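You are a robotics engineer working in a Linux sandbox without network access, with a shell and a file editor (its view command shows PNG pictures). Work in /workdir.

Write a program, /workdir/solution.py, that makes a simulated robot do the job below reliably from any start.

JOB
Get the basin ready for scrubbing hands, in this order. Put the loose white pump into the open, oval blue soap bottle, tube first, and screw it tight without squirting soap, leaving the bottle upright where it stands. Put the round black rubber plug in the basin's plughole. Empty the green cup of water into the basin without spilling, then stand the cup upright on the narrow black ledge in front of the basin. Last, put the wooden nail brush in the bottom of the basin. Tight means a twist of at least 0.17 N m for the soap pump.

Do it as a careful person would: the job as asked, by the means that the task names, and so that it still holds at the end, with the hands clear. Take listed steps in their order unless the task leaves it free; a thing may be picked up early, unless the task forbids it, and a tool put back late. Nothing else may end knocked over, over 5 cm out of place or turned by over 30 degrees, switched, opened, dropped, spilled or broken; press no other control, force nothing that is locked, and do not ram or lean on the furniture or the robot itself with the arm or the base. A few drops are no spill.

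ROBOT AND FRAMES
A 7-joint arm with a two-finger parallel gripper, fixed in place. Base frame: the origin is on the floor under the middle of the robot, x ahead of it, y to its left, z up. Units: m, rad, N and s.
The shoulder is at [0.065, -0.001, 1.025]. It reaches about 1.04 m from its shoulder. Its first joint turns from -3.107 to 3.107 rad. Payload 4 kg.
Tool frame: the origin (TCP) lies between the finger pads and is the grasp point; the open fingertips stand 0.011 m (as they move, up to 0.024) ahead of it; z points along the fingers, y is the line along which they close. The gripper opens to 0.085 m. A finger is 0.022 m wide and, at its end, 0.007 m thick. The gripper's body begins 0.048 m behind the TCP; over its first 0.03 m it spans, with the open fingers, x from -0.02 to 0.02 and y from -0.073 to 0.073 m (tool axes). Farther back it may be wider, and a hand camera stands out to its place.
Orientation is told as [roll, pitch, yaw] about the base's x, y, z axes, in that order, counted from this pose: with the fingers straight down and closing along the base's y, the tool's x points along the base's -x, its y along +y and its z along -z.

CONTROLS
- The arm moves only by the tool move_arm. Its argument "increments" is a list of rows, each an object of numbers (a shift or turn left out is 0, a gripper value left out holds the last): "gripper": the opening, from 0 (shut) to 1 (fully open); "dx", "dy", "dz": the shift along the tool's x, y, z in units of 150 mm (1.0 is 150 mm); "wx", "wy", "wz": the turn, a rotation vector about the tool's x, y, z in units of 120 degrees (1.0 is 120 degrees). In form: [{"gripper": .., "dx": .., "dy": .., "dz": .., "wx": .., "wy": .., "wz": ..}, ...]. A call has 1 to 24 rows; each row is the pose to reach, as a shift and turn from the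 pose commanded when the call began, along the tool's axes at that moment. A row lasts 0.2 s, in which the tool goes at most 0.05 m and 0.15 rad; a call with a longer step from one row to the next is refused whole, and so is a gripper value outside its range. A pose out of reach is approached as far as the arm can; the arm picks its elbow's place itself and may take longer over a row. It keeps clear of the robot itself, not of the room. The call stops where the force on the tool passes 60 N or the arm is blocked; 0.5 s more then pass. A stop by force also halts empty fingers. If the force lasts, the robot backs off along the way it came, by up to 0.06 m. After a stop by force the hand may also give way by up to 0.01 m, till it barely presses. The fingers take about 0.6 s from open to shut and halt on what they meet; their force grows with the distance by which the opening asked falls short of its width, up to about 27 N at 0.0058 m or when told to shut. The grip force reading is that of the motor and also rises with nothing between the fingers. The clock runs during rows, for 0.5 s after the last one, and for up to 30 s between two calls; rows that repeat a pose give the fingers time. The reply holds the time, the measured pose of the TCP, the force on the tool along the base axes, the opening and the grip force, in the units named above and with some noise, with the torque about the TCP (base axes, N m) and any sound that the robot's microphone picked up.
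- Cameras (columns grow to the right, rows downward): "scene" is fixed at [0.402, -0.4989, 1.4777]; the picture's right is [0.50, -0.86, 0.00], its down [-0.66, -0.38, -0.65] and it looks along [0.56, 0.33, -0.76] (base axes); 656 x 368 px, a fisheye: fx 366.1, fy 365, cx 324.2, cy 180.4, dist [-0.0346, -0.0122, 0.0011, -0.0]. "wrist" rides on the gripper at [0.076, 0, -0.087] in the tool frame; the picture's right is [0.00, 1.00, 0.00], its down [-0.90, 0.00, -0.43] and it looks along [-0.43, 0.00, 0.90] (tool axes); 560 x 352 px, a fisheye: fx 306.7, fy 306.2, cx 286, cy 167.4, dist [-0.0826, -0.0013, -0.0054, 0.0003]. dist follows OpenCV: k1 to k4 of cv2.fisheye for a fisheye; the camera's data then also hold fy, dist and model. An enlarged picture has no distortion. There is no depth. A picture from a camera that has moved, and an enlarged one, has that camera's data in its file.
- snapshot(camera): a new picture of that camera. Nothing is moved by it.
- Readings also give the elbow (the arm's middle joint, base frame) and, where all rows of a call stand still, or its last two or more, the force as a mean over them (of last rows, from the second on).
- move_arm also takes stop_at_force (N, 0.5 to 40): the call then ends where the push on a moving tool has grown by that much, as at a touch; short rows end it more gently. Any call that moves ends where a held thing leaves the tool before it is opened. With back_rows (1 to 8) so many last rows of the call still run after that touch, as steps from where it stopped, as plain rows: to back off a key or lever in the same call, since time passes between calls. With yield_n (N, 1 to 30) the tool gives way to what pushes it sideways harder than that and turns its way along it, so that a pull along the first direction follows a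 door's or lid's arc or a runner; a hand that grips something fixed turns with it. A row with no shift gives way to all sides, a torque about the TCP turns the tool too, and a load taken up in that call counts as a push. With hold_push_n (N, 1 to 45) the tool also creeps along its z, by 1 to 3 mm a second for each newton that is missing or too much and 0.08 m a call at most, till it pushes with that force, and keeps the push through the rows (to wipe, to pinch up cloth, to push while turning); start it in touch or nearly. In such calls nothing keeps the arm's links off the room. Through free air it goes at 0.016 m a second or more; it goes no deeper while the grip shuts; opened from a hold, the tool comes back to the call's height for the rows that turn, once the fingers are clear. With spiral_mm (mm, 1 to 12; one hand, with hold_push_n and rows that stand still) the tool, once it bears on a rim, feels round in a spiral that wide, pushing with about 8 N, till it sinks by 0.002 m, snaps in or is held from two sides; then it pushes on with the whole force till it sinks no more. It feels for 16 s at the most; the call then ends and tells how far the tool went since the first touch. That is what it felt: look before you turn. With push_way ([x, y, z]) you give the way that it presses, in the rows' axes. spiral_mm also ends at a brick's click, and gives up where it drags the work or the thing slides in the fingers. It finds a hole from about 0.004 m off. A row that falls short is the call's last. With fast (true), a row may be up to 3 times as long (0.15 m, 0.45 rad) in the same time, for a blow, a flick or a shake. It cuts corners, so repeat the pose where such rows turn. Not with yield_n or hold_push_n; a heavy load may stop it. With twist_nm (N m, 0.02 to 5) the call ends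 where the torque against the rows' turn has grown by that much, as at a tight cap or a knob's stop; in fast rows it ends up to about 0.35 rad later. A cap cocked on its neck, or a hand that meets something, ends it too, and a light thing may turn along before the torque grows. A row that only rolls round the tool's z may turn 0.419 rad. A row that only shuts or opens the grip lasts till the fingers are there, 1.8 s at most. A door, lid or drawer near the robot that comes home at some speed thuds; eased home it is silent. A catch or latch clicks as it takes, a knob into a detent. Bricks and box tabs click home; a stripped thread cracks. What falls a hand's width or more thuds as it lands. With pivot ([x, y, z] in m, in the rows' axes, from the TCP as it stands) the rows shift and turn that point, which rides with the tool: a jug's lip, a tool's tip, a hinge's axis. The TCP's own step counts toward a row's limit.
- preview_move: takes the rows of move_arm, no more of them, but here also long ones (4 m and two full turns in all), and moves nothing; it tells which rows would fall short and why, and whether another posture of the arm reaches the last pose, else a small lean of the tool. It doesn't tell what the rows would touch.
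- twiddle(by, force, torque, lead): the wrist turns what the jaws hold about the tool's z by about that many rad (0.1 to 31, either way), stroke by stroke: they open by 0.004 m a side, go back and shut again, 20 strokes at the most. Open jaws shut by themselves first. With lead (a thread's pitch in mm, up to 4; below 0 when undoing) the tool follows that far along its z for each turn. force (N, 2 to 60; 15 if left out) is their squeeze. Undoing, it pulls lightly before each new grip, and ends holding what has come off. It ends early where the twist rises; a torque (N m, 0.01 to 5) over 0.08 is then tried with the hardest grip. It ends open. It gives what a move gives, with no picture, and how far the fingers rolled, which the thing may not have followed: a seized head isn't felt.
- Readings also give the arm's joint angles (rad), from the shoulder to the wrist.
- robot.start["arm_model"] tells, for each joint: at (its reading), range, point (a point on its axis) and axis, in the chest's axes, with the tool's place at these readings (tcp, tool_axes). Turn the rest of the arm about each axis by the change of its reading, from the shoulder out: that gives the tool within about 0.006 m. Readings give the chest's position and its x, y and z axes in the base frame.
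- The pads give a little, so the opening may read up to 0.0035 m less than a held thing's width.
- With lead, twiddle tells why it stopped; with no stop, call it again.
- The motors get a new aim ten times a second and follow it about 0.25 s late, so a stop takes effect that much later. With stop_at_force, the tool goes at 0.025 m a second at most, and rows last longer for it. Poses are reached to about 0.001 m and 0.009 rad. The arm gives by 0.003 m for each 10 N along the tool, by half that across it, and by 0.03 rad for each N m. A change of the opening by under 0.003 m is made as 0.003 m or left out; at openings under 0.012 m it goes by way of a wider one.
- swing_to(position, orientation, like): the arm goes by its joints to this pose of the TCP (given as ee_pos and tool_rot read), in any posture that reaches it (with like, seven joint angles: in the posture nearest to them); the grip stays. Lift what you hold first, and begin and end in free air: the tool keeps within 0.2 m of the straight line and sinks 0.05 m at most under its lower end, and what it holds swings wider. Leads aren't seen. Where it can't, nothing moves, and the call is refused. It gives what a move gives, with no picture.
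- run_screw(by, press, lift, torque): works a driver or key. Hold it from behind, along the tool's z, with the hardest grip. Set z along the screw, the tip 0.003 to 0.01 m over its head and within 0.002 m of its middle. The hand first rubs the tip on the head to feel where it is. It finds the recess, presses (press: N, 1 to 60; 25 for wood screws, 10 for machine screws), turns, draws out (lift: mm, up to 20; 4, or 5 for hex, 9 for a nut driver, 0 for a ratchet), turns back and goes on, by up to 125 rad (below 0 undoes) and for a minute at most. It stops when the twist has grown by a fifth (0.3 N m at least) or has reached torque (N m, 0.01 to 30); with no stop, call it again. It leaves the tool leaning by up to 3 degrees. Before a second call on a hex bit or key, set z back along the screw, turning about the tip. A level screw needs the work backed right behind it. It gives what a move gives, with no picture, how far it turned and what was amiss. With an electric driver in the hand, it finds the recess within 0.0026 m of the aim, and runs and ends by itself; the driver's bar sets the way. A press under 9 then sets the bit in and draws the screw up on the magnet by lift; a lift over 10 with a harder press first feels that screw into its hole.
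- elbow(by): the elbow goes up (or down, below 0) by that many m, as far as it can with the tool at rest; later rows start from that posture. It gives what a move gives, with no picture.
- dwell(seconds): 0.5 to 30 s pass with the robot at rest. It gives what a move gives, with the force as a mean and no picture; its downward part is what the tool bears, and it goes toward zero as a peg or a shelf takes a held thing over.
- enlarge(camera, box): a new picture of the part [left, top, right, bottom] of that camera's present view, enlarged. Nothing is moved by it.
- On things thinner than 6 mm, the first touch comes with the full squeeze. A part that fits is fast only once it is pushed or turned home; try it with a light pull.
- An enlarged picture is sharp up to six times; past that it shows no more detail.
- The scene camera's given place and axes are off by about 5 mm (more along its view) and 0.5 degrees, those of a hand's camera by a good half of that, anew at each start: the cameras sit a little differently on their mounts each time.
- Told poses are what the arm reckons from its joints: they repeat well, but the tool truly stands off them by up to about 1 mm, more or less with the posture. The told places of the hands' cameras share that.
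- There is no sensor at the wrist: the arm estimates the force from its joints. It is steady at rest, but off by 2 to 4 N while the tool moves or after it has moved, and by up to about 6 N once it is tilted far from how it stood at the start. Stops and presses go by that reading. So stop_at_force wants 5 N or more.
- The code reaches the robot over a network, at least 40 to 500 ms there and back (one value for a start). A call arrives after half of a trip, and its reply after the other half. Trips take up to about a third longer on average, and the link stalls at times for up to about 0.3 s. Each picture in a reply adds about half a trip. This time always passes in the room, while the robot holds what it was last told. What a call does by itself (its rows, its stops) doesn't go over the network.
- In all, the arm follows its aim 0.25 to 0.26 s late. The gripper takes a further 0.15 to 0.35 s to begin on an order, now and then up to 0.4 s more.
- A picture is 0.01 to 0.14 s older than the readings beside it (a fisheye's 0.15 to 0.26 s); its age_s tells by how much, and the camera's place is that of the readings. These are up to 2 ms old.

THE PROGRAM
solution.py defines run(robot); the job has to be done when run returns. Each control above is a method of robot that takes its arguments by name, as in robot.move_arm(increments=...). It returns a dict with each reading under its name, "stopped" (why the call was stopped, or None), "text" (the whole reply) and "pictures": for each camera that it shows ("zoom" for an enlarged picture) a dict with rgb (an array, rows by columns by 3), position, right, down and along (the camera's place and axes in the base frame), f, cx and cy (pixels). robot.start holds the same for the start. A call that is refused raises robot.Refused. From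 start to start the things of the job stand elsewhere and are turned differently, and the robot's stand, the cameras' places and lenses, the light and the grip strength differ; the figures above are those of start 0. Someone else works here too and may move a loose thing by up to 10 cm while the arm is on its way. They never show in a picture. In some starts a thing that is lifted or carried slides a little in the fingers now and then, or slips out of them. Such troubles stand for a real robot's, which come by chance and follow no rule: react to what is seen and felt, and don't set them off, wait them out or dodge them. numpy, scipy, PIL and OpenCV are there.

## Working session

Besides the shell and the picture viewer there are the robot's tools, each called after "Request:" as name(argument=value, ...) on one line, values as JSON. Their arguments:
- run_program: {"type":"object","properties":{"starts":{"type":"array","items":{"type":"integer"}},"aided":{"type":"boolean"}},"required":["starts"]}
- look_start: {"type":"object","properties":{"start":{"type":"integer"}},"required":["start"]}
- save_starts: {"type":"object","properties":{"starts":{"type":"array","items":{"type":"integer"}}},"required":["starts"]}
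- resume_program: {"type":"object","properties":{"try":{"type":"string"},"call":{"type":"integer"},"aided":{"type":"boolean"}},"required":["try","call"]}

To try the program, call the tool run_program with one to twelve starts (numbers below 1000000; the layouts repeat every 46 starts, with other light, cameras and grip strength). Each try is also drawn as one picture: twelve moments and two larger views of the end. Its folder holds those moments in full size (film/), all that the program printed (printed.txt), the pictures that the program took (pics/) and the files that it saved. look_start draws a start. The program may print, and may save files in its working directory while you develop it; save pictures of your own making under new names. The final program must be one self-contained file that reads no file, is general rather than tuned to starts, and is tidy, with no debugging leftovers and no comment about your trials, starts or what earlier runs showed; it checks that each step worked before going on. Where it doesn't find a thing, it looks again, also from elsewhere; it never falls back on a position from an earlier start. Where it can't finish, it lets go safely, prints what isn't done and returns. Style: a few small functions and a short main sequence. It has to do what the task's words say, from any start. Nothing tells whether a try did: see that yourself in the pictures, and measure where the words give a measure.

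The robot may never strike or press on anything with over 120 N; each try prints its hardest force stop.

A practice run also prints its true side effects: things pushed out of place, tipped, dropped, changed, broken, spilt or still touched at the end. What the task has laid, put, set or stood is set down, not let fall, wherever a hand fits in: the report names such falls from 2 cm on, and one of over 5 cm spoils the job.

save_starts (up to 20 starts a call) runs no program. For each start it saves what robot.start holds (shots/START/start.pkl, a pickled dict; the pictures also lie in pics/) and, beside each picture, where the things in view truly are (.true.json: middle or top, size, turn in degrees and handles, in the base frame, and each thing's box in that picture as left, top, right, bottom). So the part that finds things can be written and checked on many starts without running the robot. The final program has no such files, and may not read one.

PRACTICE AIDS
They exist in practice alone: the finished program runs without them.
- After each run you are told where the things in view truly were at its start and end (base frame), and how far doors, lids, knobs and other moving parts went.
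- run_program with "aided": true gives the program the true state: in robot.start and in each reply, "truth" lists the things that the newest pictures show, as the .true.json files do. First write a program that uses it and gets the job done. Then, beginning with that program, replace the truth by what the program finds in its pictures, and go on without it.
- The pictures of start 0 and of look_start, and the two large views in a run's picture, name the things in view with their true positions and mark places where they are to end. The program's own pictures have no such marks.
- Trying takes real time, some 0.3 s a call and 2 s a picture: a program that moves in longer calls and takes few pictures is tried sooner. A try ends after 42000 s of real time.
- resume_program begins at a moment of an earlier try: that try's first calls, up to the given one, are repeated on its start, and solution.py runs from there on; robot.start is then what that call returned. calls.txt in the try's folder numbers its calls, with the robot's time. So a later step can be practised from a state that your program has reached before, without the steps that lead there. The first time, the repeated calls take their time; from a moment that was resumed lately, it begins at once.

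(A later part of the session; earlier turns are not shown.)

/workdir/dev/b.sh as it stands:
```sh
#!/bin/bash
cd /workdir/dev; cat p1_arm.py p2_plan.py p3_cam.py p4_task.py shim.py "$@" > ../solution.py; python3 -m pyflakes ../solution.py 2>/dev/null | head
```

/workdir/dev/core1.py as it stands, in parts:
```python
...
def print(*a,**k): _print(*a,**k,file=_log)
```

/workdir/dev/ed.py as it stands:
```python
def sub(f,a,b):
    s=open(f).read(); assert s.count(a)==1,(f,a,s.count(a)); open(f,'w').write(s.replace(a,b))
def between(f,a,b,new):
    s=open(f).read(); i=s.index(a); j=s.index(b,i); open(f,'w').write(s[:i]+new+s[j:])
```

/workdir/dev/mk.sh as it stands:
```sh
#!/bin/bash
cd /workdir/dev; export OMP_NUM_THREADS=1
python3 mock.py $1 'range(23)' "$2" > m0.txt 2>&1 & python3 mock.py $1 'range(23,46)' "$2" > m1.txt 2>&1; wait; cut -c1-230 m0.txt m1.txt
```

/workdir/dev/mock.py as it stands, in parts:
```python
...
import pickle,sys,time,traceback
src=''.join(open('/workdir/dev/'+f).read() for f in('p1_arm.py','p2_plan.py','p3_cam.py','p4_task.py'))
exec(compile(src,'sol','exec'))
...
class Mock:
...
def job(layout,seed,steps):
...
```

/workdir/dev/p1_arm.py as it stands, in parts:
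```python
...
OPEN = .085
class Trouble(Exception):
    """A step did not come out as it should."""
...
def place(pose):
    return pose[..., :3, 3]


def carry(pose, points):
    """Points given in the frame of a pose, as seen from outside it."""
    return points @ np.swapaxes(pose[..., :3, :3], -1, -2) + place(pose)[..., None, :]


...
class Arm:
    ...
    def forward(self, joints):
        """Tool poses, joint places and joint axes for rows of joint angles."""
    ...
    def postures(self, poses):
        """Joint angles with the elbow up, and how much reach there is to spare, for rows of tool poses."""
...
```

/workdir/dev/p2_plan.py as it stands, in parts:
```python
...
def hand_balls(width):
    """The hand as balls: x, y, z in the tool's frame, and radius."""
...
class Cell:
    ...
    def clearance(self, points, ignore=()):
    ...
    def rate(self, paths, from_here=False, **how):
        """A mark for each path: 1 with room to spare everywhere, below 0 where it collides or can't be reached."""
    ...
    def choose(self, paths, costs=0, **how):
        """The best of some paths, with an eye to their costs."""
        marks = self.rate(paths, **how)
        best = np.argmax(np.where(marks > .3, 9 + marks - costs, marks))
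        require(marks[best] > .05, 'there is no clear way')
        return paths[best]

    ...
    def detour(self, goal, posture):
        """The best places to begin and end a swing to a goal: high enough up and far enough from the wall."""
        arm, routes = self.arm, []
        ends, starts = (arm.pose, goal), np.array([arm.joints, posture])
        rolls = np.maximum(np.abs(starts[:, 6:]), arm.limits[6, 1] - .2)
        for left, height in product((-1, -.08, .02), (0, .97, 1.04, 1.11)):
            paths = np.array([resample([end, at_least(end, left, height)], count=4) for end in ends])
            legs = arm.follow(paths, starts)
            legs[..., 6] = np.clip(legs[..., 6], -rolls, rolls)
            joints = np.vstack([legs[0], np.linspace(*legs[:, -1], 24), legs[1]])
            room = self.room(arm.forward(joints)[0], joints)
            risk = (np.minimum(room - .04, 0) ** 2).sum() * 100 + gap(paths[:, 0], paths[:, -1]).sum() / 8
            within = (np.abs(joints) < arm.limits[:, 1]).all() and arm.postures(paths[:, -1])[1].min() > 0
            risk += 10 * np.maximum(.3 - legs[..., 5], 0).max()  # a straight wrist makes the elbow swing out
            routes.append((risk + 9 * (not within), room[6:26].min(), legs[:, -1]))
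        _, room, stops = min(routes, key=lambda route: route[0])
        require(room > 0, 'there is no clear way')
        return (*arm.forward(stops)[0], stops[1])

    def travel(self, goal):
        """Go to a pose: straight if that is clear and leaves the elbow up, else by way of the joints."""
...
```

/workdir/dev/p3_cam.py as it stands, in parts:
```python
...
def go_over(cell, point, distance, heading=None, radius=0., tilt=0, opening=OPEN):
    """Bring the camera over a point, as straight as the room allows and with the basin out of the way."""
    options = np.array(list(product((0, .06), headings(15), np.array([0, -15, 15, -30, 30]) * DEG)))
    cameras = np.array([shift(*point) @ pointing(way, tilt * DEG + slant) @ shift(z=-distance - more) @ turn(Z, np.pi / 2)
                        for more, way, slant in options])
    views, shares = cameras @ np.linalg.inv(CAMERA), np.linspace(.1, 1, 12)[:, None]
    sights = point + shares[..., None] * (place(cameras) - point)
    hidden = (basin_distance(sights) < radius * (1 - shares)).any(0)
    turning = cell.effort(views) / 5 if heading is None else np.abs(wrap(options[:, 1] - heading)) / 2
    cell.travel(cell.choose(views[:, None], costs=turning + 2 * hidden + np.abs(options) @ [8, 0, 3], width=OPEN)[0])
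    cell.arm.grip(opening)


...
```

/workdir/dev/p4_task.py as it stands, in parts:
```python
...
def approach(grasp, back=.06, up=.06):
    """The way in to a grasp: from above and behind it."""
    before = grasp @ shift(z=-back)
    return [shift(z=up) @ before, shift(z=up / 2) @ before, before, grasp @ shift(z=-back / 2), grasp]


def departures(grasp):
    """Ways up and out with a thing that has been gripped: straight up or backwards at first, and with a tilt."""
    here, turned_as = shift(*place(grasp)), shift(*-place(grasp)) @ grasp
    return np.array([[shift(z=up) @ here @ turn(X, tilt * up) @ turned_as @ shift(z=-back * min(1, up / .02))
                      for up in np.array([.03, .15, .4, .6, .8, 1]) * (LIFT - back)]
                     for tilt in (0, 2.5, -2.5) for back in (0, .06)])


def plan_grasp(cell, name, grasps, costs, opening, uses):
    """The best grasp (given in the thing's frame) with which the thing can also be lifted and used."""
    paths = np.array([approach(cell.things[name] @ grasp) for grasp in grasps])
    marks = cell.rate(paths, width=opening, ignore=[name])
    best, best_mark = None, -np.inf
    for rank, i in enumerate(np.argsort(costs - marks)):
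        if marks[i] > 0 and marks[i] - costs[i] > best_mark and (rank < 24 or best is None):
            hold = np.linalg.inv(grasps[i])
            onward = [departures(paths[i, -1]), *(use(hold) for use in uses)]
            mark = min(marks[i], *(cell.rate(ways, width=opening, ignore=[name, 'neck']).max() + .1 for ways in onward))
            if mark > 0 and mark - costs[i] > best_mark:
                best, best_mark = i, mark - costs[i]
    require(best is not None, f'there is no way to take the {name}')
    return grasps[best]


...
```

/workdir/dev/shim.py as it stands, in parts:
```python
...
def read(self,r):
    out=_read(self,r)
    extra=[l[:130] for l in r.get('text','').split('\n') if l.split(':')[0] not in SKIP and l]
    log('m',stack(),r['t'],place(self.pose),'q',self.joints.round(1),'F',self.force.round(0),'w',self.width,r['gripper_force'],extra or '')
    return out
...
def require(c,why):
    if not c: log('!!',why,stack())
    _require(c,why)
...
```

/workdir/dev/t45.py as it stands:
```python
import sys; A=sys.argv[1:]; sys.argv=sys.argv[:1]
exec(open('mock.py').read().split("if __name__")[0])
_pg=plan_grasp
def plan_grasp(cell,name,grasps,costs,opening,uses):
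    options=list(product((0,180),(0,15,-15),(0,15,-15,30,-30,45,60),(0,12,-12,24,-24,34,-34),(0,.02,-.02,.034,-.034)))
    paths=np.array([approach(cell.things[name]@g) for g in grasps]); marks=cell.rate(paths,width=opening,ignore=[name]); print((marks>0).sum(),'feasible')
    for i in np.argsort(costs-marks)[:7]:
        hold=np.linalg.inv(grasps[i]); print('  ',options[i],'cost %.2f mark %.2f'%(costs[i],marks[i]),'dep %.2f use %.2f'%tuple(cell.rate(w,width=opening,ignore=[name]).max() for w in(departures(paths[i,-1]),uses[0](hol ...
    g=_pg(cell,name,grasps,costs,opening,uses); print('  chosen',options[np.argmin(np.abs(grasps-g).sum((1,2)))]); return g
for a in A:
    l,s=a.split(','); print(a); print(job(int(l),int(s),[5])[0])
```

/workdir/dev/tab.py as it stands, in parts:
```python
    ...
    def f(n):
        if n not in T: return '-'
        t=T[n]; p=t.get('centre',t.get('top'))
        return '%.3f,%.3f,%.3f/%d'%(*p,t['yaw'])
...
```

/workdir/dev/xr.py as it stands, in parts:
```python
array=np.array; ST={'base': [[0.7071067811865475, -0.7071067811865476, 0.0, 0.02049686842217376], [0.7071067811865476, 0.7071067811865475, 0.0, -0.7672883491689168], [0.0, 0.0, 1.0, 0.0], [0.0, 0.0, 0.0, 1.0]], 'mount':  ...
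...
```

```bash
cd /workdir/dev && export OMP_NUM_THREADS=1 && python3 t45.py 10,0 14,0 39,3 13,0 2>&1 | cut -c1-200
```

```text
10,0
121 feasible
   (180, -15, -30, -24, 0) cost 0.48 mark 0.63 dep 0.21 use 0.59 [1.6 0.5 0.  2.3 2.6 0.4 0.9]
   (180, 0, -30, -34, 0) cost 0.43 mark 0.55 dep 0.42 use 0.69 [1.6 0.5 0.  2.3 2.7 0.4 1.2]
   (0, -15, 45, 12, 0) cost 0.41 mark 0.51 dep 0.53 use 0.37 [ 1.   0.6  0.   2.1 -1.5  0.6  2.1]
   (0, -15, 45, 0, 0) cost 0.29 mark 0.34 dep 0.26 use 0.39 [ 1.1  0.5  0.   2.2 -2.1  0.5  2.7]
   (0, 0, 45, -24, 0) cost 0.38 mark 0.42 dep 0.44 use 0.54 [ 1.2  0.6  0.   2.4 -2.5  0.7 -2.7]
   (180, -15, -15, 0, -0.02) cost 0.35 mark 0.36 dep 0.33 use 0.85 [ 1.3  0.5  0.   1.7 -0.2  0.7 -2.5]
   (0, 0, 45, 0, 0) cost 0.14 mark 0.14 dep 0.23 use 0.53 [ 1.   0.6  0.   2.1 -1.5  0.7  2.4]
  chosen (180, 0, -30, -34, 0)
['put_brush FAIL there is no clear way [detour<travel<take<take<move_brush<put_brush] [-0.23, -0.22, 163]']
14,0
59 feasible
   (0, 0, -30, 34, 0) cost 0.43 mark 0.49 dep -0.42 use 0.69 [1.7 0.5 0.  2.3 2.2 0.5 1.4]
   (0, 0, -30, 24, 0) cost 0.33 mark 0.39 dep -0.87 use 0.74 [1.6 0.4 0.  2.2 2.2 0.2 1.4]
   (0, -15, -30, 24, 0) cost 0.48 mark 0.54 dep -0.57 use 0.59 [1.7 0.5 0.  2.3 2.1 0.5 1.2]
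   (0, 0, -30, 24, 0.02) cost 0.49 mark 0.40 dep -0.61 use 0.78 [1.6 0.4 0.  2.3 2.4 0.2 1.3]
   (0, 0, -30, 24, -0.02) cost 0.49 mark 0.37 dep -0.85 use 0.71 [1.6 0.5 0.  2.2 2.1 0.2 1.5]
   (0, -15, -30, 12, 0) cost 0.36 mark 0.20 dep -0.51 use 0.63 [1.5 0.4 0.  2.2 2.  0.1 1.3]
   (180, 0, 30, 24, 0.02) cost 0.49 mark 0.32 dep -0.61 use 0.78 [ 1.6  0.4  0.   2.3  2.4  0.2 -1.9]
  chosen (180, 0, 60, 12, 0)
['put_brush FAIL there is no clear way [choose<bring<move_brush<put_brush] [-0.22, -0.19, -27]']
39,3
77 feasible
   (180, -15, 30, 24, 0) cost 0.48 mark 0.63 dep 0.21 use 0.85 [ 1.1  0.5  0.   2.3 -2.7  0.4 -2.8]
   (180, 0, 30, 34, 0) cost 0.43 mark 0.56 dep 0.35 use 0.51 [ 1.1  0.5  0.   2.3 -2.7  0.4 -2.4]
   (0, -15, -15, 34, 0) cost 0.54 mark 0.57 dep 0.42 use 0.87 [1.4 0.5 0.  2.2 2.1 0.3 1.7]
   (180, -15, 15, 34, 0) cost 0.54 mark 0.57 dep 0.42 use 0.87 [ 1.4  0.5  0.   2.2  2.1  0.3 -1.5]
   (180, 0, 30, 34, -0.02) cost 0.59 mark 0.56 dep 0.31 use 0.53 [ 1.1  0.5  0.   2.3 -2.8  0.4 -2.4]
   (0, 0, 0, 34, 0.02) cost 0.50 mark 0.46 dep 0.67 use 1.00 [1.5 0.5 0.  1.9 1.  0.6 2.9]
   (0, 0, -15, 34, 0) cost 0.39 mark 0.33 dep 0.52 use 1.00 [1.3 0.4 0.  2.1 1.8 0.2 2.2]
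  chosen (180, 0, 30, 34, 0)
['put_brush FAIL there is no clear way [detour<travel<bring<move_brush<put_brush] [-0.16, -0.2, -14]']
13,0
70 feasible
   (180, 0, -30, -24, 0) cost 0.33 mark 0.34 dep -0.11 use 0.74 [ 1.4  0.4  0.   2.3 -2.7  0.2  0.4]
   (0, 0, 30, -24, 0) cost 0.33 mark 0.34 dep -0.11 use 0.49 [ 1.4  0.4  0.   2.3 -2.7  0.2 -2.8]
   (0, 0, 45, -24, 0) cost 0.38 mark 0.29 dep 0.29 use 0.64 [ 1.1  0.5  0.   2.4 -2.4  0.7 -2.7]
   (0, 0, 30, -24, -0.02) cost 0.49 mark 0.40 dep -0.09 use 0.78 [ 1.3  0.4  0.   2.3 -2.6  0.3 -2.8]
   (180, 0, -30, -24, -0.02) cost 0.49 mark 0.35 dep -0.09 use 0.78 [ 1.3  0.4  0.   2.3 -2.6  0.3  0.4]
   (180, -15, -30, -12, 0) cost 0.36 mark 0.21 dep -0.35 use 0.63 [ 1.4  0.4  0.   2.2 -2.1  0.2 -0.5]
   (0, -15, 30, -12, 0) cost 0.36 mark 0.21 dep -0.35 use 0.66 [ 1.4  0.4  0.   2.2 -2.1  0.2  2.6]
  chosen (0, 0, 45, -24, 0)
['J3 -2.2 reach<travel<bring<move_brush']
```

```bash
cd /workdir/dev && export OMP_NUM_THREADS=1 && cp p2_plan.py /tmp/p2_a.py && cp p4_task.py /tmp/p4_a.py && python3 - <<'E'
from ed import *
sub('p4_task.py',"""    best, best_mark = None, -np.inf
""","""    bent_back = np.maximum(np.abs(cell.arm.postures(paths[:, 0])[0][:, 4]) - 1.7, 0)
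    best, best_mark, costs = None, -np.inf, costs + bent_back / 2
""")
sub('p4_task.py',"""            onward = [departures(paths[i, -1]), *(use(hold) for use in uses)]
            mark = min(marks[i], *(cell.rate(ways, width=opening, ignore=[name, 'neck']).max() + .1 for ways in onward))
""","""            onward = [departures(paths[i, -1]), *(use(hold) for use in uses)]
            away, *used = (cell.rate(ways, width=opening, ignore=[name, 'neck']).max() for ways in onward)
            mark = min(marks[i], away + .1, min(used) - .05)
""")
sub('p2_plan.py',"""        require(room > 0, 'there is no clear way')
        return (*arm""","""        if room <= 0:
            arm.missed.append(goal)
            raise Trouble('there is no clear way')
        return (*arm""")
E
time ./mk.sh 5 '[0,1,2,3,4,5]'
```

```text
10 1 put_brush ROOM -0.007 reach<travel<bring<move_brush
1 2 put_brush ROOM -0.006 reach<travel<bring<move_brush
13 2 put_brush ROOM -0.002 lift<move_brush<put_brush
7 3 put_brush ROOM -0.002 reach<travel<go_over<look_at
3 4 put_brush ROOM -0.006 reach<travel<bring<move_brush
15 4 put_brush ROOM -0.008 reach<travel<take<take
6 5 put_brush ROOM -0.003 reach<travel<bring<move_brush
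10 5 put_brush ROOM -0.008 reach<travel<bring<move_brush
14 5 put_brush ROOM -0.005 reach<travel<go_over<look_at
17 5 put_brush ROOM -0.005 reach<travel<go_over<look_at
10 of 138 time 33
41 3 put_brush ROOM -0.007 reach<travel<bring<move_brush
31 4 put_brush ROOM -0.003 reach<travel<bring<move_brush
2 of 138 time 33
real	2m44.634s
user	5m16.534s
sys	0m5.970s
```

```bash
cd /workdir/dev && export OMP_NUM_THREADS=1 && grep -n "bent_back\|missed" p*.py && cat > t46.py <<'E'
import sys; A=sys.argv[1:]; sys.argv=sys.argv[:1]
exec(open('mock.py').read().split("if __name__")[0])
_watch=Mock.watch
def watch(s,qs):
    old=s.low[0]; _watch(s,qs)
    if s.low[0]<min(old,-.001):
        c=s.cell; qs=np.array(qs); P,pv,_=c.arm.forward(qs)
        hb=hand_balls(s.w); balls=np.vstack([hb,c.load]); pts=carry(P,balls[:,:3]); d=c.clearance(pts,['neck','spout'])-balls[:,3]
        i,j=np.unravel_index(d.argmin(),d.shape); fa=np.linspace(pv[:,3],pv[:,5],5); f=c.clearance(fa)-.06; k,m=np.unravel_index(f.argmin(),f.shape)
        print('  ',s.low[1],'hand %.3f'%d.min(),'ball',balls[j],'load' if j>=len(hb) else '','at',pts[i,j],'row',i,len(qs),'| forearm %.3f'%f.min(),fa[k,m],k,'q',qs[0].round(1),qs[-1].round(1))
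Mock.watch=watch
for a in A:
    l,s,st=a.split(','); print(a); print(job(int(l),int(s),list(map(int,st)))[0])
E
python3 t46.py 10,1,5 1,2,5 7,3,5 3,4,5 15,4,5 10,5,5 14,5,5 17,5,5 41,3,5 2>&1 | cut -c1-290
```

```text
p1_arm.py:113:        self.base, self.missed = np.linalg.inv(origin) @ self.base, []
p1_arm.py:187:        """Go to a pose in free air and correct what it was missed by."""
p1_arm.py:194:            self.missed.append(pose)
p2_plan.py:110:        unlike = [gap(poses, pose) * 5 + np.linalg.norm(poses - pose, axis=(1, 2)) / 2 for pose in arm.missed]
p2_plan.py:142:            arm.missed.append(goal)
p4_task.py:26:    bent_back = np.maximum(np.abs(cell.arm.postures(paths[:, 0])[0][:, 4]) - 1.7, 0)
p4_task.py:27:    best, best_mark, costs = None, -np.inf, costs + bent_back / 2
10,1,5
   watch<reach<travel<bring hand 0.065 ball [0.031 0.001 0.024 0.017] load at [-0.111 -0.225  0.937] row 0 7 | forearm -0.007 [ 0.029 -0.595  1.43 ] 0 q [ 1.7  0.4 -0.   2.2  1.6  0.7  2.3] [ 1.4 -0.2  0.2  2.2  0.9  0.5  2.9]
['put_brush ROOM -0.007 watch<reach<travel<bring']
1,2,5
   watch<reach<travel<take hand 0.028 ball [ 0.     0.    -0.27   0.044]  at [-0.16  -0.385  1.136] row 5 7 | forearm -0.005 [ 0.026 -0.536  1.427] 0 q [ 1.5 -0.   0.   2.   0.7  1.   0.5] [ 1.7  0.5 -0.   2.1  1.1  0.7 -0.3]
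   watch<reach<travel<bring hand 0.024 ball [ 0.     0.    -0.23   0.044]  at [-0.144 -0.363  1.143] row 0 5 | forearm -0.006 [ 0.023 -0.537  1.427] 0 q [ 1.6  0.3 -0.1  2.   0.9  0.8  0. ] [ 1.4 -0.   0.   2.1  0.8  0.8  0.5]
['put_brush ROOM -0.006 watch<reach<travel<bring']
7,3,5
   watch<reach<travel<go_over hand -0.002 ball [-0.008  0.004  0.002  0.004]  at [-0.14  -0.171  0.872] row 6 7 | forearm 0.127 [-0.013 -0.174  1.156] 4 q [ 0.1  0.3  0.1  1.5 -0.5  1.4  1.6] [ 0.2  0.6  0.   1.8 -0.6  0.8  1.8]
['put_brush ROOM -0.002 watch<reach<travel<go_over']
3,4,5
   watch<reach<travel<bring hand 0.055 ball [ 0.08   0.008 -0.102  0.023]  at [-0.197 -0.311  1.006] row 0 5 | forearm -0.006 [-0.036 -0.631  1.423] 0 q [ 1.7  0.4  0.2  2.2  1.5  0.7 -0.6] [ 1.5  0.1  0.3  2.2  1.4  0.6 -0.1]
['put_brush ROOM -0.006 watch<reach<travel<bring']
15,4,5
   watch<reach<travel<take hand 0.040 ball [ 0.     0.    -0.31   0.044]  at [-0.191 -0.42   1.14 ] row 4 5 | forearm -0.008 [ 0.029 -0.547  1.43 ] 0 q [1.6 0.1 0.  2.1 0.7 1.  1.7] [ 1.7  0.5 -0.   2.1  0.9  0.8  1.2]
['put_brush ROOM -0.008 watch<reach<travel<take']
10,5,5
   watch<reach<travel<bring hand 0.072 ball [-0.051  0.001  0.024  0.017] load at [-0.186 -0.196  0.962] row 0 7 | forearm -0.008 [ 0.017 -0.587  1.425] 0 q [1.7 0.4 0.  2.2 1.9 0.8 2.1] [ 1.5 -0.1  0.2  2.3  1.5  0.4  2.9]
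['put_brush ROOM -0.008 watch<reach<travel<bring']
14,5,5
   watch<reach<travel<go_over hand -0.005 ball [-0.008  0.004  0.002  0.004]  at [-0.119 -0.166  0.872] row 5 6 | forearm 0.094 [ 0.087 -0.443  1.404] 0 q [ 1.   0.4  0.   1.3 -0.5  1.5  1.8] [ 1.   0.7 -0.   1.6 -0.5  1.   2. ]
['put_brush ROOM -0.005 watch<reach<travel<go_over']
17,5,5
   watch<reach<travel<go_over hand -0.005 ball [-0.008  0.004  0.002  0.004]  at [-0.111 -0.168  0.872] row 5 6 | forearm 0.104 [ 0.056 -0.448  1.407] 0 q [ 0.9  0.4  0.   1.3 -0.5  1.5  1.9] [ 0.9  0.6  0.   1.7 -0.5  1.   2.1]
['put_brush ROOM -0.005 watch<reach<travel<go_over']
41,3,5
   watch<reach<travel<go_over hand -0.005 ball [-0.008  0.004  0.002  0.004]  at [-0.177 -0.155  0.872] row 7 8 | forearm 0.085 [-0.055 -0.192  1.156] 4 q [ 0.9  0.4  0.1  1.3 -0.5  1.3  1.3] [ 1.2  0.7 -0.   1.5 -0.5  0.7  1.3]
   watch<reach<travel<bring hand 0.050 ball [-0.025  0.009  0.038  0.017] load at [-0.206 -0.178  0.933] row 0 8 | forearm -0.007 [ 0.069 -0.585  1.426] 0 q [1.7 0.5 0.  2.  1.6 0.6 1.7] [ 1.4 -0.1  0.1  2.1  0.8  0.4  2.9]
['put_brush ROOM -0.007 watch<reach<travel<bring']
```

```bash
cd /workdir/dev && export OMP_NUM_THREADS=1 && python3 - <<'E'
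from ed import *
sub('p3_cam.py',"""    cell.travel(cell.choose(views[:, None], costs=turning + 2 * hidden + np.abs(options) @ [8, 0, 3], width=OPEN)[0])
""","""    costs = turning + 2 * hidden + np.abs(options) @ [8, 0, 3]
    cell.travel(cell.choose(views[:, None], costs, width=OPEN, load=hand_balls(0))[0])  # fingers open or shut
""")
E
time ./mk.sh 12345 '[0]'
```

```text
0 of 23 time 302
44 0 insert_pump ROOM -0.004 let_go<let_go<insert_pump
1 of 23 time 302
real	2m19.480s
user	4m29.307s
sys	0m1.567s
```

```bash
cd /workdir/dev && export OMP_NUM_THREADS=1 && python3 t46.py 44,0,1 | cut -c1-290; time ./mk.sh 345 '[1,2,100,101]'
```

```text
44,0,1
   watch<let_go<let_go<insert_pump hand 0.012 ball [ 0.     0.    -0.31   0.044]  at [-0.219 -0.527  1.008] row 2 5 | forearm -0.004 [-0.219 -0.526  1.008] 4 q [1.6 0.9 0.  2.  1.5 1.2 0.3] [ 1.7  0.7 -0.   2.   1.4  1.3  0.5]
['insert_pump ROOM -0.004 watch<let_go<let_go<insert_pump']
4 1 put_plug FAIL there is no way to take the plug [plan_grasp<take<take<put_plug] [0.28, -0.19, 169]
10 1 put_brush ROOM -0.007 reach<travel<bring<move_brush
1 2 put_brush ROOM -0.006 reach<travel<bring<move_brush
13 2 put_brush ROOM -0.002 lift<move_brush<put_brush
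1 100 put_brush FAIL there is no clear way [travel<bring<move_brush<put_brush] [-0.17, -0.23, -14]
2 100 put_brush ROOM -0.003 move_brush<put_brush
4 100 put_brush ROOM -0.002 move_brush<put_brush
7 100 put_brush FAIL there is no clear way [travel<bring<move_brush<put_brush] [-0.2, -0.19, -39]
8 100 put_brush ROOM -0.009 reach<travel<bring<move_brush
9 100 put_brush ROOM -0.007 reach<travel<take<take
11 100 put_brush ROOM -0.003 move_brush<put_brush
12 100 put_brush ROOM -0.003 move_brush<put_brush
13 100 put_brush ROOM -0.003 move_brush<put_brush
20 100 put_brush ROOM -0.002 move_brush<put_brush
22 100 put_brush ROOM -0.003 move_brush<put_brush
1 101 put_brush ROOM -0.003 move_brush<put_brush
4 101 put_brush ROOM -0.002 move_brush<put_brush
6 101 put_brush ROOM -0.002 move_brush<put_brush
7 101 put_brush ROOM -0.003 move_brush<put_brush
13 101 put_brush ROOM -0.003 move_brush<put_brush
14 101 put_brush ROOM -0.003 move_brush<put_brush
15 101 put_brush ROOM -0.002 move_brush<put_brush
17 101 put_brush ROOM -0.003 move_brush<put_brush
18 101 put_brush ROOM -0.003 move_brush<put_brush
21 101 put_brush ROOM -0.003 move_brush<put_brush
25 of 92 time 136
24 100 put_brush ROOM -0.005 move_brush<put_brush
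25 100 put_brush ROOM -0.003 reach<travel<bring<move_brush
26 100 put_brush ROOM -0.002 move_brush<put_brush
27 100 put_brush ROOM -0.008 reach<travel<bring<move_brush
28 100 put_brush ROOM -0.003 reach<travel<take<take
30 100 put_brush ROOM -0.003 move_brush<put_brush
33 100 put_brush ROOM -0.003 move_brush<put_brush
36 100 put_brush FAIL there is no clear way [travel<bring<move_brush<put_brush] [-0.17, -0.26, 167]
38 100 put_brush ROOM -0.004 move_brush<put_brush | SHORT 0.006 0.00 let_go<let_go<move_brush<put_brush
43 100 put_brush ROOM -0.002 move_brush<put_brush
25 101 put_brush ROOM -0.006 reach<travel<bring<move_brush
28 101 put_brush FAIL there is no clear way [travel<bring<move_brush<put_brush] [-0.17, -0.18, 144] | put_brush ROOM -0.007 reach<travel<bring<move_brush
32 101 put_brush ROOM -0.003 move_brush<put_brush
34 101 put_brush FAIL there is no way to take the brush [plan_grasp<take<take<move_brush<put_brush] [-0.16, -0.21, -115]
36 101 put_brush FAIL there is no clear way [travel<bring<move_brush<put_brush] [-0.17, -0.17, 150] | put_brush ROOM -0.003 reach<travel<bring<move_brush
44 101 put_brush ROOM -0.006 move_brush<put_brush
16 of 92 time 139
real	6m35.741s
user	12m53.026s
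sys	0m5.072s
```

```bash
cd /workdir/dev && export OMP_NUM_THREADS=1 && cat > t47.py <<'E'
import sys; A=sys.argv[1:]; sys.argv=sys.argv[:1]
exec(open('mock.py').read().split("if __name__")[0])
_pg=plan_grasp
def plan_grasp(cell,name,grasps,costs,opening,uses):
    paths=np.array([approach(cell.things[name]@g) for g in grasps]); marks=cell.rate(paths,width=opening,ignore=[name]); print(name,(marks>0).sum(),'feasible',{k:place(v)[:2].round(2) for k,v in cell.things.items()})
    for i in np.argsort(costs-marks)[:7]:
        hold=np.linalg.inv(grasps[i]); print('  ',i,'cost %.2f mark %.2f'%(costs[i],marks[i]),'dep %.2f use %.2f'%tuple(cell.rate(w,width=opening,ignore=[name]).max() for w in(departures(paths[i,-1]),uses[0](hold))),cell.arm.postures(paths[i,:1])[0][0].round(1),cell.arm.postures(paths[i])[1].round(3))
    return _pg(cell,name,grasps,costs,opening,uses)
for a in A:
    l,s,st=a.split(','); print(a); print(job(int(l),int(s),list(map(int,st)))[0])
E
python3 t47.py 4,1,3 | cut -c1-250
```

```text
4,1,3
plug 0 feasible {'plughole': array([ 0.  , -0.01]), 'bottle': array([ 0.01, -0.25]), 'spout': array([ 0.01, -0.25]), 'plug': array([ 0.28, -0.19]), 'cup': array([ 0.29, -0.16]), 'brush': array([-0.07, -0.22])}
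   20 cost 0.35 mark -0.48 dep -0.48 use -1.47 [ 0.5  0.7  0.   1.3 -0.   1.2  2.7] [0.138 0.147 0.154 0.16  0.165]
   80 cost 0.35 mark -0.48 dep -0.48 use -1.47 [ 0.5  0.7  0.   1.3 -0.   1.2 -0.4] [0.138 0.147 0.154 0.16  0.165]
   85 cost 0.39 mark -0.46 dep -0.46 use -1.47 [ 0.5  0.7  0.   1.3 -0.   1.2 -0.2] [0.138 0.147 0.154 0.16  0.165]
   25 cost 0.39 mark -0.46 dep -0.46 use -1.47 [ 0.5  0.7  0.   1.3 -0.   1.2  3. ] [0.138 0.147 0.154 0.16  0.165]
   81 cost 0.56 mark -0.48 dep -0.41 use 0.38 [ 0.6  0.6  0.   1.6  0.1  0.8 -0.6] [0.208 0.218 0.226 0.227 0.227]
   75 cost 0.28 mark -0.76 dep -0.76 use -1.47 [ 0.5  0.7  0.   1.3 -0.   1.2 -0.7] [0.138 0.147 0.154 0.16  0.165]
   15 cost 0.28 mark -0.76 dep -0.76 use -1.47 [ 0.5  0.7  0.   1.3 -0.   1.2  2.5] [0.138 0.147 0.154 0.16  0.165]
['put_plug FAIL there is no way to take the plug [plan_grasp<plan_grasp<take<take<put_plug] [0.28, -0.19, 169]']
```

```bash
cd /workdir/dev && ./b.sh
```

```text
(no output)
```

Request:
run_program(starts=[217,218,219,220,221,222], aided=true)

```text
start 217: the program ran to its end; ended at 836 s after 485 calls; force stops 0; side effects: none; picture: runs/045_start217/film.png
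truly, at the start (base frame, m): blue soap bottle middle [0.218, 0.37, 0.805], turned -51.0 degrees; rubber basin plug middle [0.385, 0.207, 0.763], turned -138.0 degrees; plughole top [0.384, 0.55, 0.772], turned -45.0 degrees; plastic cup middle [0.436, 0.05, 0.794], turned 91.0 degrees; white basin middle [0.386, 0.556, 0.808], turned -45.0 degrees; basin ledge top [0.213, 0.383, 0.744], turned -45.0 degrees; nail brush middle [0.085, 0.495, 0.761], turned -176.0 degrees; basin top [0.386, 0.556, 0.78], turned -45.0 degrees; soap pump middle [0.264, 0.356, 0.758], turned 26.0 degrees; soap pump head middle [0.293, 0.278, 0.755], slid to -0.0 (shut 0.0, open 0.011); tap knob middle [0.461, 0.626, 1.034], turned to 0.0 degrees (shut 0.0, open 90.0)
truly, at the end (base frame, m): blue soap bottle middle [0.217, 0.364, 0.805], turned -56.0 degrees; rubber basin plug middle [0.384, 0.55, 0.791], turned -90.0 degrees; plughole top [0.384, 0.55, 0.772], turned -45.0 degrees; plastic cup middle [0.331, 0.262, 0.794], turned 136.0 degrees; white basin middle [0.386, 0.556, 0.808], turned -45.0 degrees; basin ledge top [0.213, 0.383, 0.744], turned -45.0 degrees; nail brush middle [0.319, 0.586, 0.798], turned 66.0 degrees; basin top [0.386, 0.556, 0.78], turned -45.0 degrees; soap pump head middle [0.211, 0.358, 0.895], slid to -0.0 (shut 0.0, open 0.011); soap pump middle [0.217, 0.364, 0.813], turned -46.0 degrees; tap knob middle [0.461, 0.626, 1.034], turned to 0.0 degrees (shut 0.0, open 90.0)
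truly, parts that move: soap pump head slides from 0 (shut) to 11 (open) mm: -0 at the start, -0 to 0.7 on the way, -0 at the end; tap knob turns from 0 (shut) to 90 (open) degrees: 0 at the start, 0 to 0 on the way, 0 at the end; spare pump head slides from 0 (shut) to 11 (open) mm: -0 at the start, -0 to -0 on the way, -0 at the end
insert_pump: the opening is not found
put_plug: what was gripped is not lifted

start 218: the program ran to its end; ended at 509 s after 283 calls; force stops 0; side effects: none; picture: runs/045_start218/film.png
truly, at the start (base frame, m): blue soap bottle middle [0.254, 0.405, 0.805], turned -51.0 degrees; rubber basin plug middle [0.442, 0.267, 0.763], turned 111.0 degrees; plughole top [0.419, 0.585, 0.772], turned -45.0 degrees; plastic cup middle [0.636, 0.072, 0.794], turned 141.0 degrees; white basin middle [0.421, 0.591, 0.808], turned -45.0 degrees; nail brush middle [0.124, 0.586, 0.761], turned 177.0 degrees; basin top [0.421, 0.591, 0.78], turned -45.0 degrees
truly, at the end (base frame, m): blue soap bottle middle [0.247, 0.402, 0.805], turned -54.0 degrees; rubber basin plug middle [0.419, 0.585, 0.791], turned 101.0 degrees; plughole top [0.419, 0.585, 0.772], turned -45.0 degrees; plastic cup middle [0.389, 0.278, 0.794], turned -56.0 degrees; white basin middle [0.421, 0.591, 0.808], turned -45.0 degrees; nail brush middle [0.354, 0.621, 0.798], turned 66.0 degrees; basin top [0.421, 0.591, 0.78], turned -45.0 degrees; soap pump head middle [0.244, 0.394, 0.895], slid to -0.0 (shut 0.0, open 0.011); soap pump middle [0.247, 0.402, 0.813], turned -23.0 degrees; tap knob middle [0.497, 0.661, 1.034], turned to 0.0 degrees (shut 0.0, open 90.0)
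truly, parts that move: tap knob turns from 0 (shut) to 90 (open) degrees: 0 at the start, 0 to 0 on the way, 0 at the end; soap pump head slides from 0 (shut) to 11 (open) mm: -0 at the start, -0 to 0.6 on the way, -0 at the end; spare pump head slides from 0 (shut) to 11 (open) mm: -0 at the start, -0 to -0 on the way, -0 at the end; lotion pump head slides from 0 (shut) to 11 (open) mm: -0 at the start, -0 to -0 on the way, -0 at the end

start 219: the program ran to its end; ended at 742 s after 392 calls; force stops 0; side effects: none; picture: runs/045_start219/film.png
truly, at the start (base frame, m): blue soap bottle middle [0.324, 0.335, 0.805], turned -51.0 degrees; rubber basin plug middle [0.475, 0.246, 0.763], turned 140.0 degrees; plughole top [0.49, 0.514, 0.772], turned -45.0 degrees; plastic cup middle [0.684, -0.012, 0.794], turned 78.0 degrees; white basin middle [0.492, 0.521, 0.808], turned -45.0 degrees; basin ledge top [0.319, 0.348, 0.744], turned -45.0 degrees; nail brush middle [0.236, 0.485, 0.761], turned -156.0 degrees; basin top [0.492, 0.521, 0.78], turned -45.0 degrees; soap pump head middle [0.399, 0.243, 0.755], slid to -0.0 (shut 0.0, open 0.011); soap pump middle [0.37, 0.321, 0.758], turned 26.0 degrees
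truly, at the end (base frame, m): blue soap bottle middle [0.332, 0.323, 0.805], turned -60.0 degrees; rubber basin plug middle [0.49, 0.514, 0.791], turned 100.0 degrees; plughole top [0.49, 0.514, 0.772], turned -45.0 degrees; plastic cup middle [0.459, 0.206, 0.794], turned -130.0 degrees; white basin middle [0.492, 0.521, 0.808], turned -45.0 degrees; basin ledge top [0.319, 0.348, 0.744], turned -45.0 degrees; nail brush middle [0.443, 0.528, 0.798], turned 102.0 degrees; basin top [0.492, 0.521, 0.78], turned -45.0 degrees; soap pump head middle [0.324, 0.32, 0.895], slid to -0.0 (shut 0.0, open 0.011); soap pump middle [0.332, 0.323, 0.813], turned -67.0 degrees; tap knob middle [0.568, 0.591, 1.034], turned to 0.0 degrees (shut 0.0, open 90.0)
truly, parts that move: soap pump head slides from 0 (shut) to 11 (open) mm: -0 at the start, -0 to 0.6 on the way, -0 at the end; tap knob turns from 0 (shut) to 90 (open) degrees: 0 at the start, 0 to 0 on the way, 0 at the end; spare pump head slides from 0 (shut) to 11 (open) mm: -0 at the start, -0 to -0 on the way, -0 at the end
insert_pump: no rim is felt

start 220: the program ran to its end; ended at 510 s after 297 calls; force stops 0; side effects: none; picture: runs/045_start220/film.png
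truly, at the start (base frame, m): blue soap bottle middle [0.254, 0.335, 0.805], turned -51.0 degrees; rubber basin plug middle [0.378, 0.181, 0.763], turned 159.0 degrees; plughole top [0.419, 0.514, 0.772], turned -45.0 degrees; plastic cup middle [0.41, 0.006, 0.794], turned 26.0 degrees; white basin middle [0.421, 0.521, 0.808], turned -45.0 degrees; basin ledge top [0.249, 0.348, 0.744], turned -45.0 degrees; nail brush middle [0.149, 0.428, 0.761], turned 117.0 degrees; basin top [0.421, 0.521, 0.78], turned -45.0 degrees; spare pump head middle [0.688, -0.092, 0.895], slid to -0.0 (shut 0.0, open 0.011)
truly, at the end (base frame, m): blue soap bottle middle [0.25, 0.337, 0.805], turned -47.0 degrees; rubber basin plug middle [0.419, 0.514, 0.791], turned 180.0 degrees; plughole top [0.419, 0.514, 0.772], turned -45.0 degrees; plastic cup middle [0.366, 0.227, 0.794], turned -124.0 degrees; white basin middle [0.421, 0.521, 0.808], turned -45.0 degrees; basin ledge top [0.249, 0.348, 0.744], turned -45.0 degrees; nail brush middle [0.467, 0.47, 0.798], turned 50.0 degrees; basin top [0.421, 0.521, 0.78], turned -45.0 degrees; soap pump head middle [0.247, 0.329, 0.895], slid to -0.0 (shut 0.0, open 0.011); soap pump middle [0.25, 0.337, 0.813], turned -22.0 degrees; tap knob middle [0.497, 0.591, 1.034], turned to 0.0 degrees (shut 0.0, open 90.0)
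truly, parts that move: spare pump head slides from 0 (shut) to 11 (open) mm: -0 at the start, -0 to -0 on the way, -0 at the end; tap knob turns from 0 (shut) to 90 (open) degrees: 0 at the start, 0 to 0 on the way, 0 at the end; soap pump head slides from 0 (shut) to 11 (open) mm: -0 at the start, -0 to 0.6 on the way, -0 at the end

start 221: the program ran to its end; ended at 341 s after 166 calls; force stops 0; side effects: none; picture: runs/045_start221/film.png
truly, at the start (base frame, m): blue soap bottle middle [0.218, 0.37, 0.805], turned -51.0 degrees; rubber basin plug middle [0.361, 0.197, 0.763], turned 99.0 degrees; plughole top [0.384, 0.549, 0.772], turned -45.0 degrees; plastic cup middle [0.569, 0.118, 0.794], turned 6.0 degrees; white basin middle [0.386, 0.556, 0.808], turned -45.0 degrees; nail brush middle [0.054, 0.525, 0.761], turned 77.0 degrees; basin top [0.386, 0.556, 0.78], turned -45.0 degrees
truly, at the end (base frame, m): blue soap bottle middle [0.202, 0.386, 0.805], turned -38.0 degrees; rubber basin plug middle [0.361, 0.197, 0.763], turned 99.0 degrees; plughole top [0.384, 0.549, 0.772], turned -45.0 degrees; plastic cup middle [0.569, 0.118, 0.794], turned 6.0 degrees; white basin middle [0.386, 0.556, 0.808], turned -45.0 degrees; nail brush middle [0.054, 0.525, 0.761], turned 77.0 degrees; basin top [0.386, 0.556, 0.78], turned -45.0 degrees; soap pump head middle [0.198, 0.396, 0.903], slid to -0.0 (shut 0.0, open 0.011); soap pump middle [0.212, 0.383, 0.823], turned 132.0 degrees; tap knob middle [0.462, 0.626, 1.034], turned to 0.0 degrees (shut 0.0, open 90.0)
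truly, parts that move: soap pump head slides from 0 (shut) to 11 (open) mm: -0 at the start, -0 to 2.6 on the way, -0 at the end; tap knob turns from 0 (shut) to 90 (open) degrees: 0 at the start, 0 to 0 on the way, 0 at the end
tighten_pump: the arm was stopped on its way
tighten_pump: the arm was stopped on its way
tighten_pump: the pump's head is not between the fingers
tighten_pump: the pump's head is not between the fingers
Not done: screw the pump tight; plug the basin; empty the cup and stand it on the ledge; put the brush in the basin

start 222: the program ran to its end; ended at 681 s after 326 calls; force stops 0; side effects: none; picture: runs/045_start222/film.png
truly, at the start (base frame, m): blue soap bottle middle [0.289, 0.37, 0.805], turned -51.0 degrees; rubber basin plug middle [0.423, 0.246, 0.763], turned 78.0 degrees; plughole top [0.454, 0.55, 0.772], turned -45.0 degrees; plastic cup middle [0.49, 0.123, 0.794], turned 55.0 degrees; white basin middle [0.457, 0.556, 0.808], turned -45.0 degrees; basin ledge top [0.284, 0.383, 0.744], turned -45.0 degrees; nail brush middle [0.206, 0.425, 0.761], turned -131.0 degrees; basin top [0.457, 0.556, 0.78], turned -45.0 degrees
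truly, at the end (base frame, m): blue soap bottle middle [0.286, 0.37, 0.805], turned -51.0 degrees; rubber basin plug middle [0.454, 0.55, 0.791], turned 165.0 degrees; plughole top [0.454, 0.55, 0.772], turned -45.0 degrees; plastic cup middle [0.383, 0.287, 0.794], turned 93.0 degrees; white basin middle [0.457, 0.556, 0.808], turned -45.0 degrees; basin ledge top [0.284, 0.383, 0.744], turned -45.0 degrees; nail brush middle [0.482, 0.499, 0.798], turned -165.0 degrees; basin top [0.457, 0.556, 0.78], turned -45.0 degrees; soap pump head middle [0.284, 0.362, 0.895], slid to -0.0 (shut 0.0, open 0.011); soap pump middle [0.286, 0.37, 0.813], turned -20.0 degrees; tap knob middle [0.532, 0.626, 1.034], turned to 0.0 degrees (shut 0.0, open 90.0)
truly, parts that move: soap pump head slides from 0 (shut) to 11 (open) mm: -0 at the start, -0 to 0.6 on the way, -0 at the end; tap knob turns from 0 (shut) to 90 (open) degrees: 0 at the start, 0 to 0 on the way, 0 at the end; spare pump head slides from 0 (shut) to 11 (open) mm: -0 at the start, -0 to -0 on the way, -0 at the end
put_brush: what was gripped is not lifted
```

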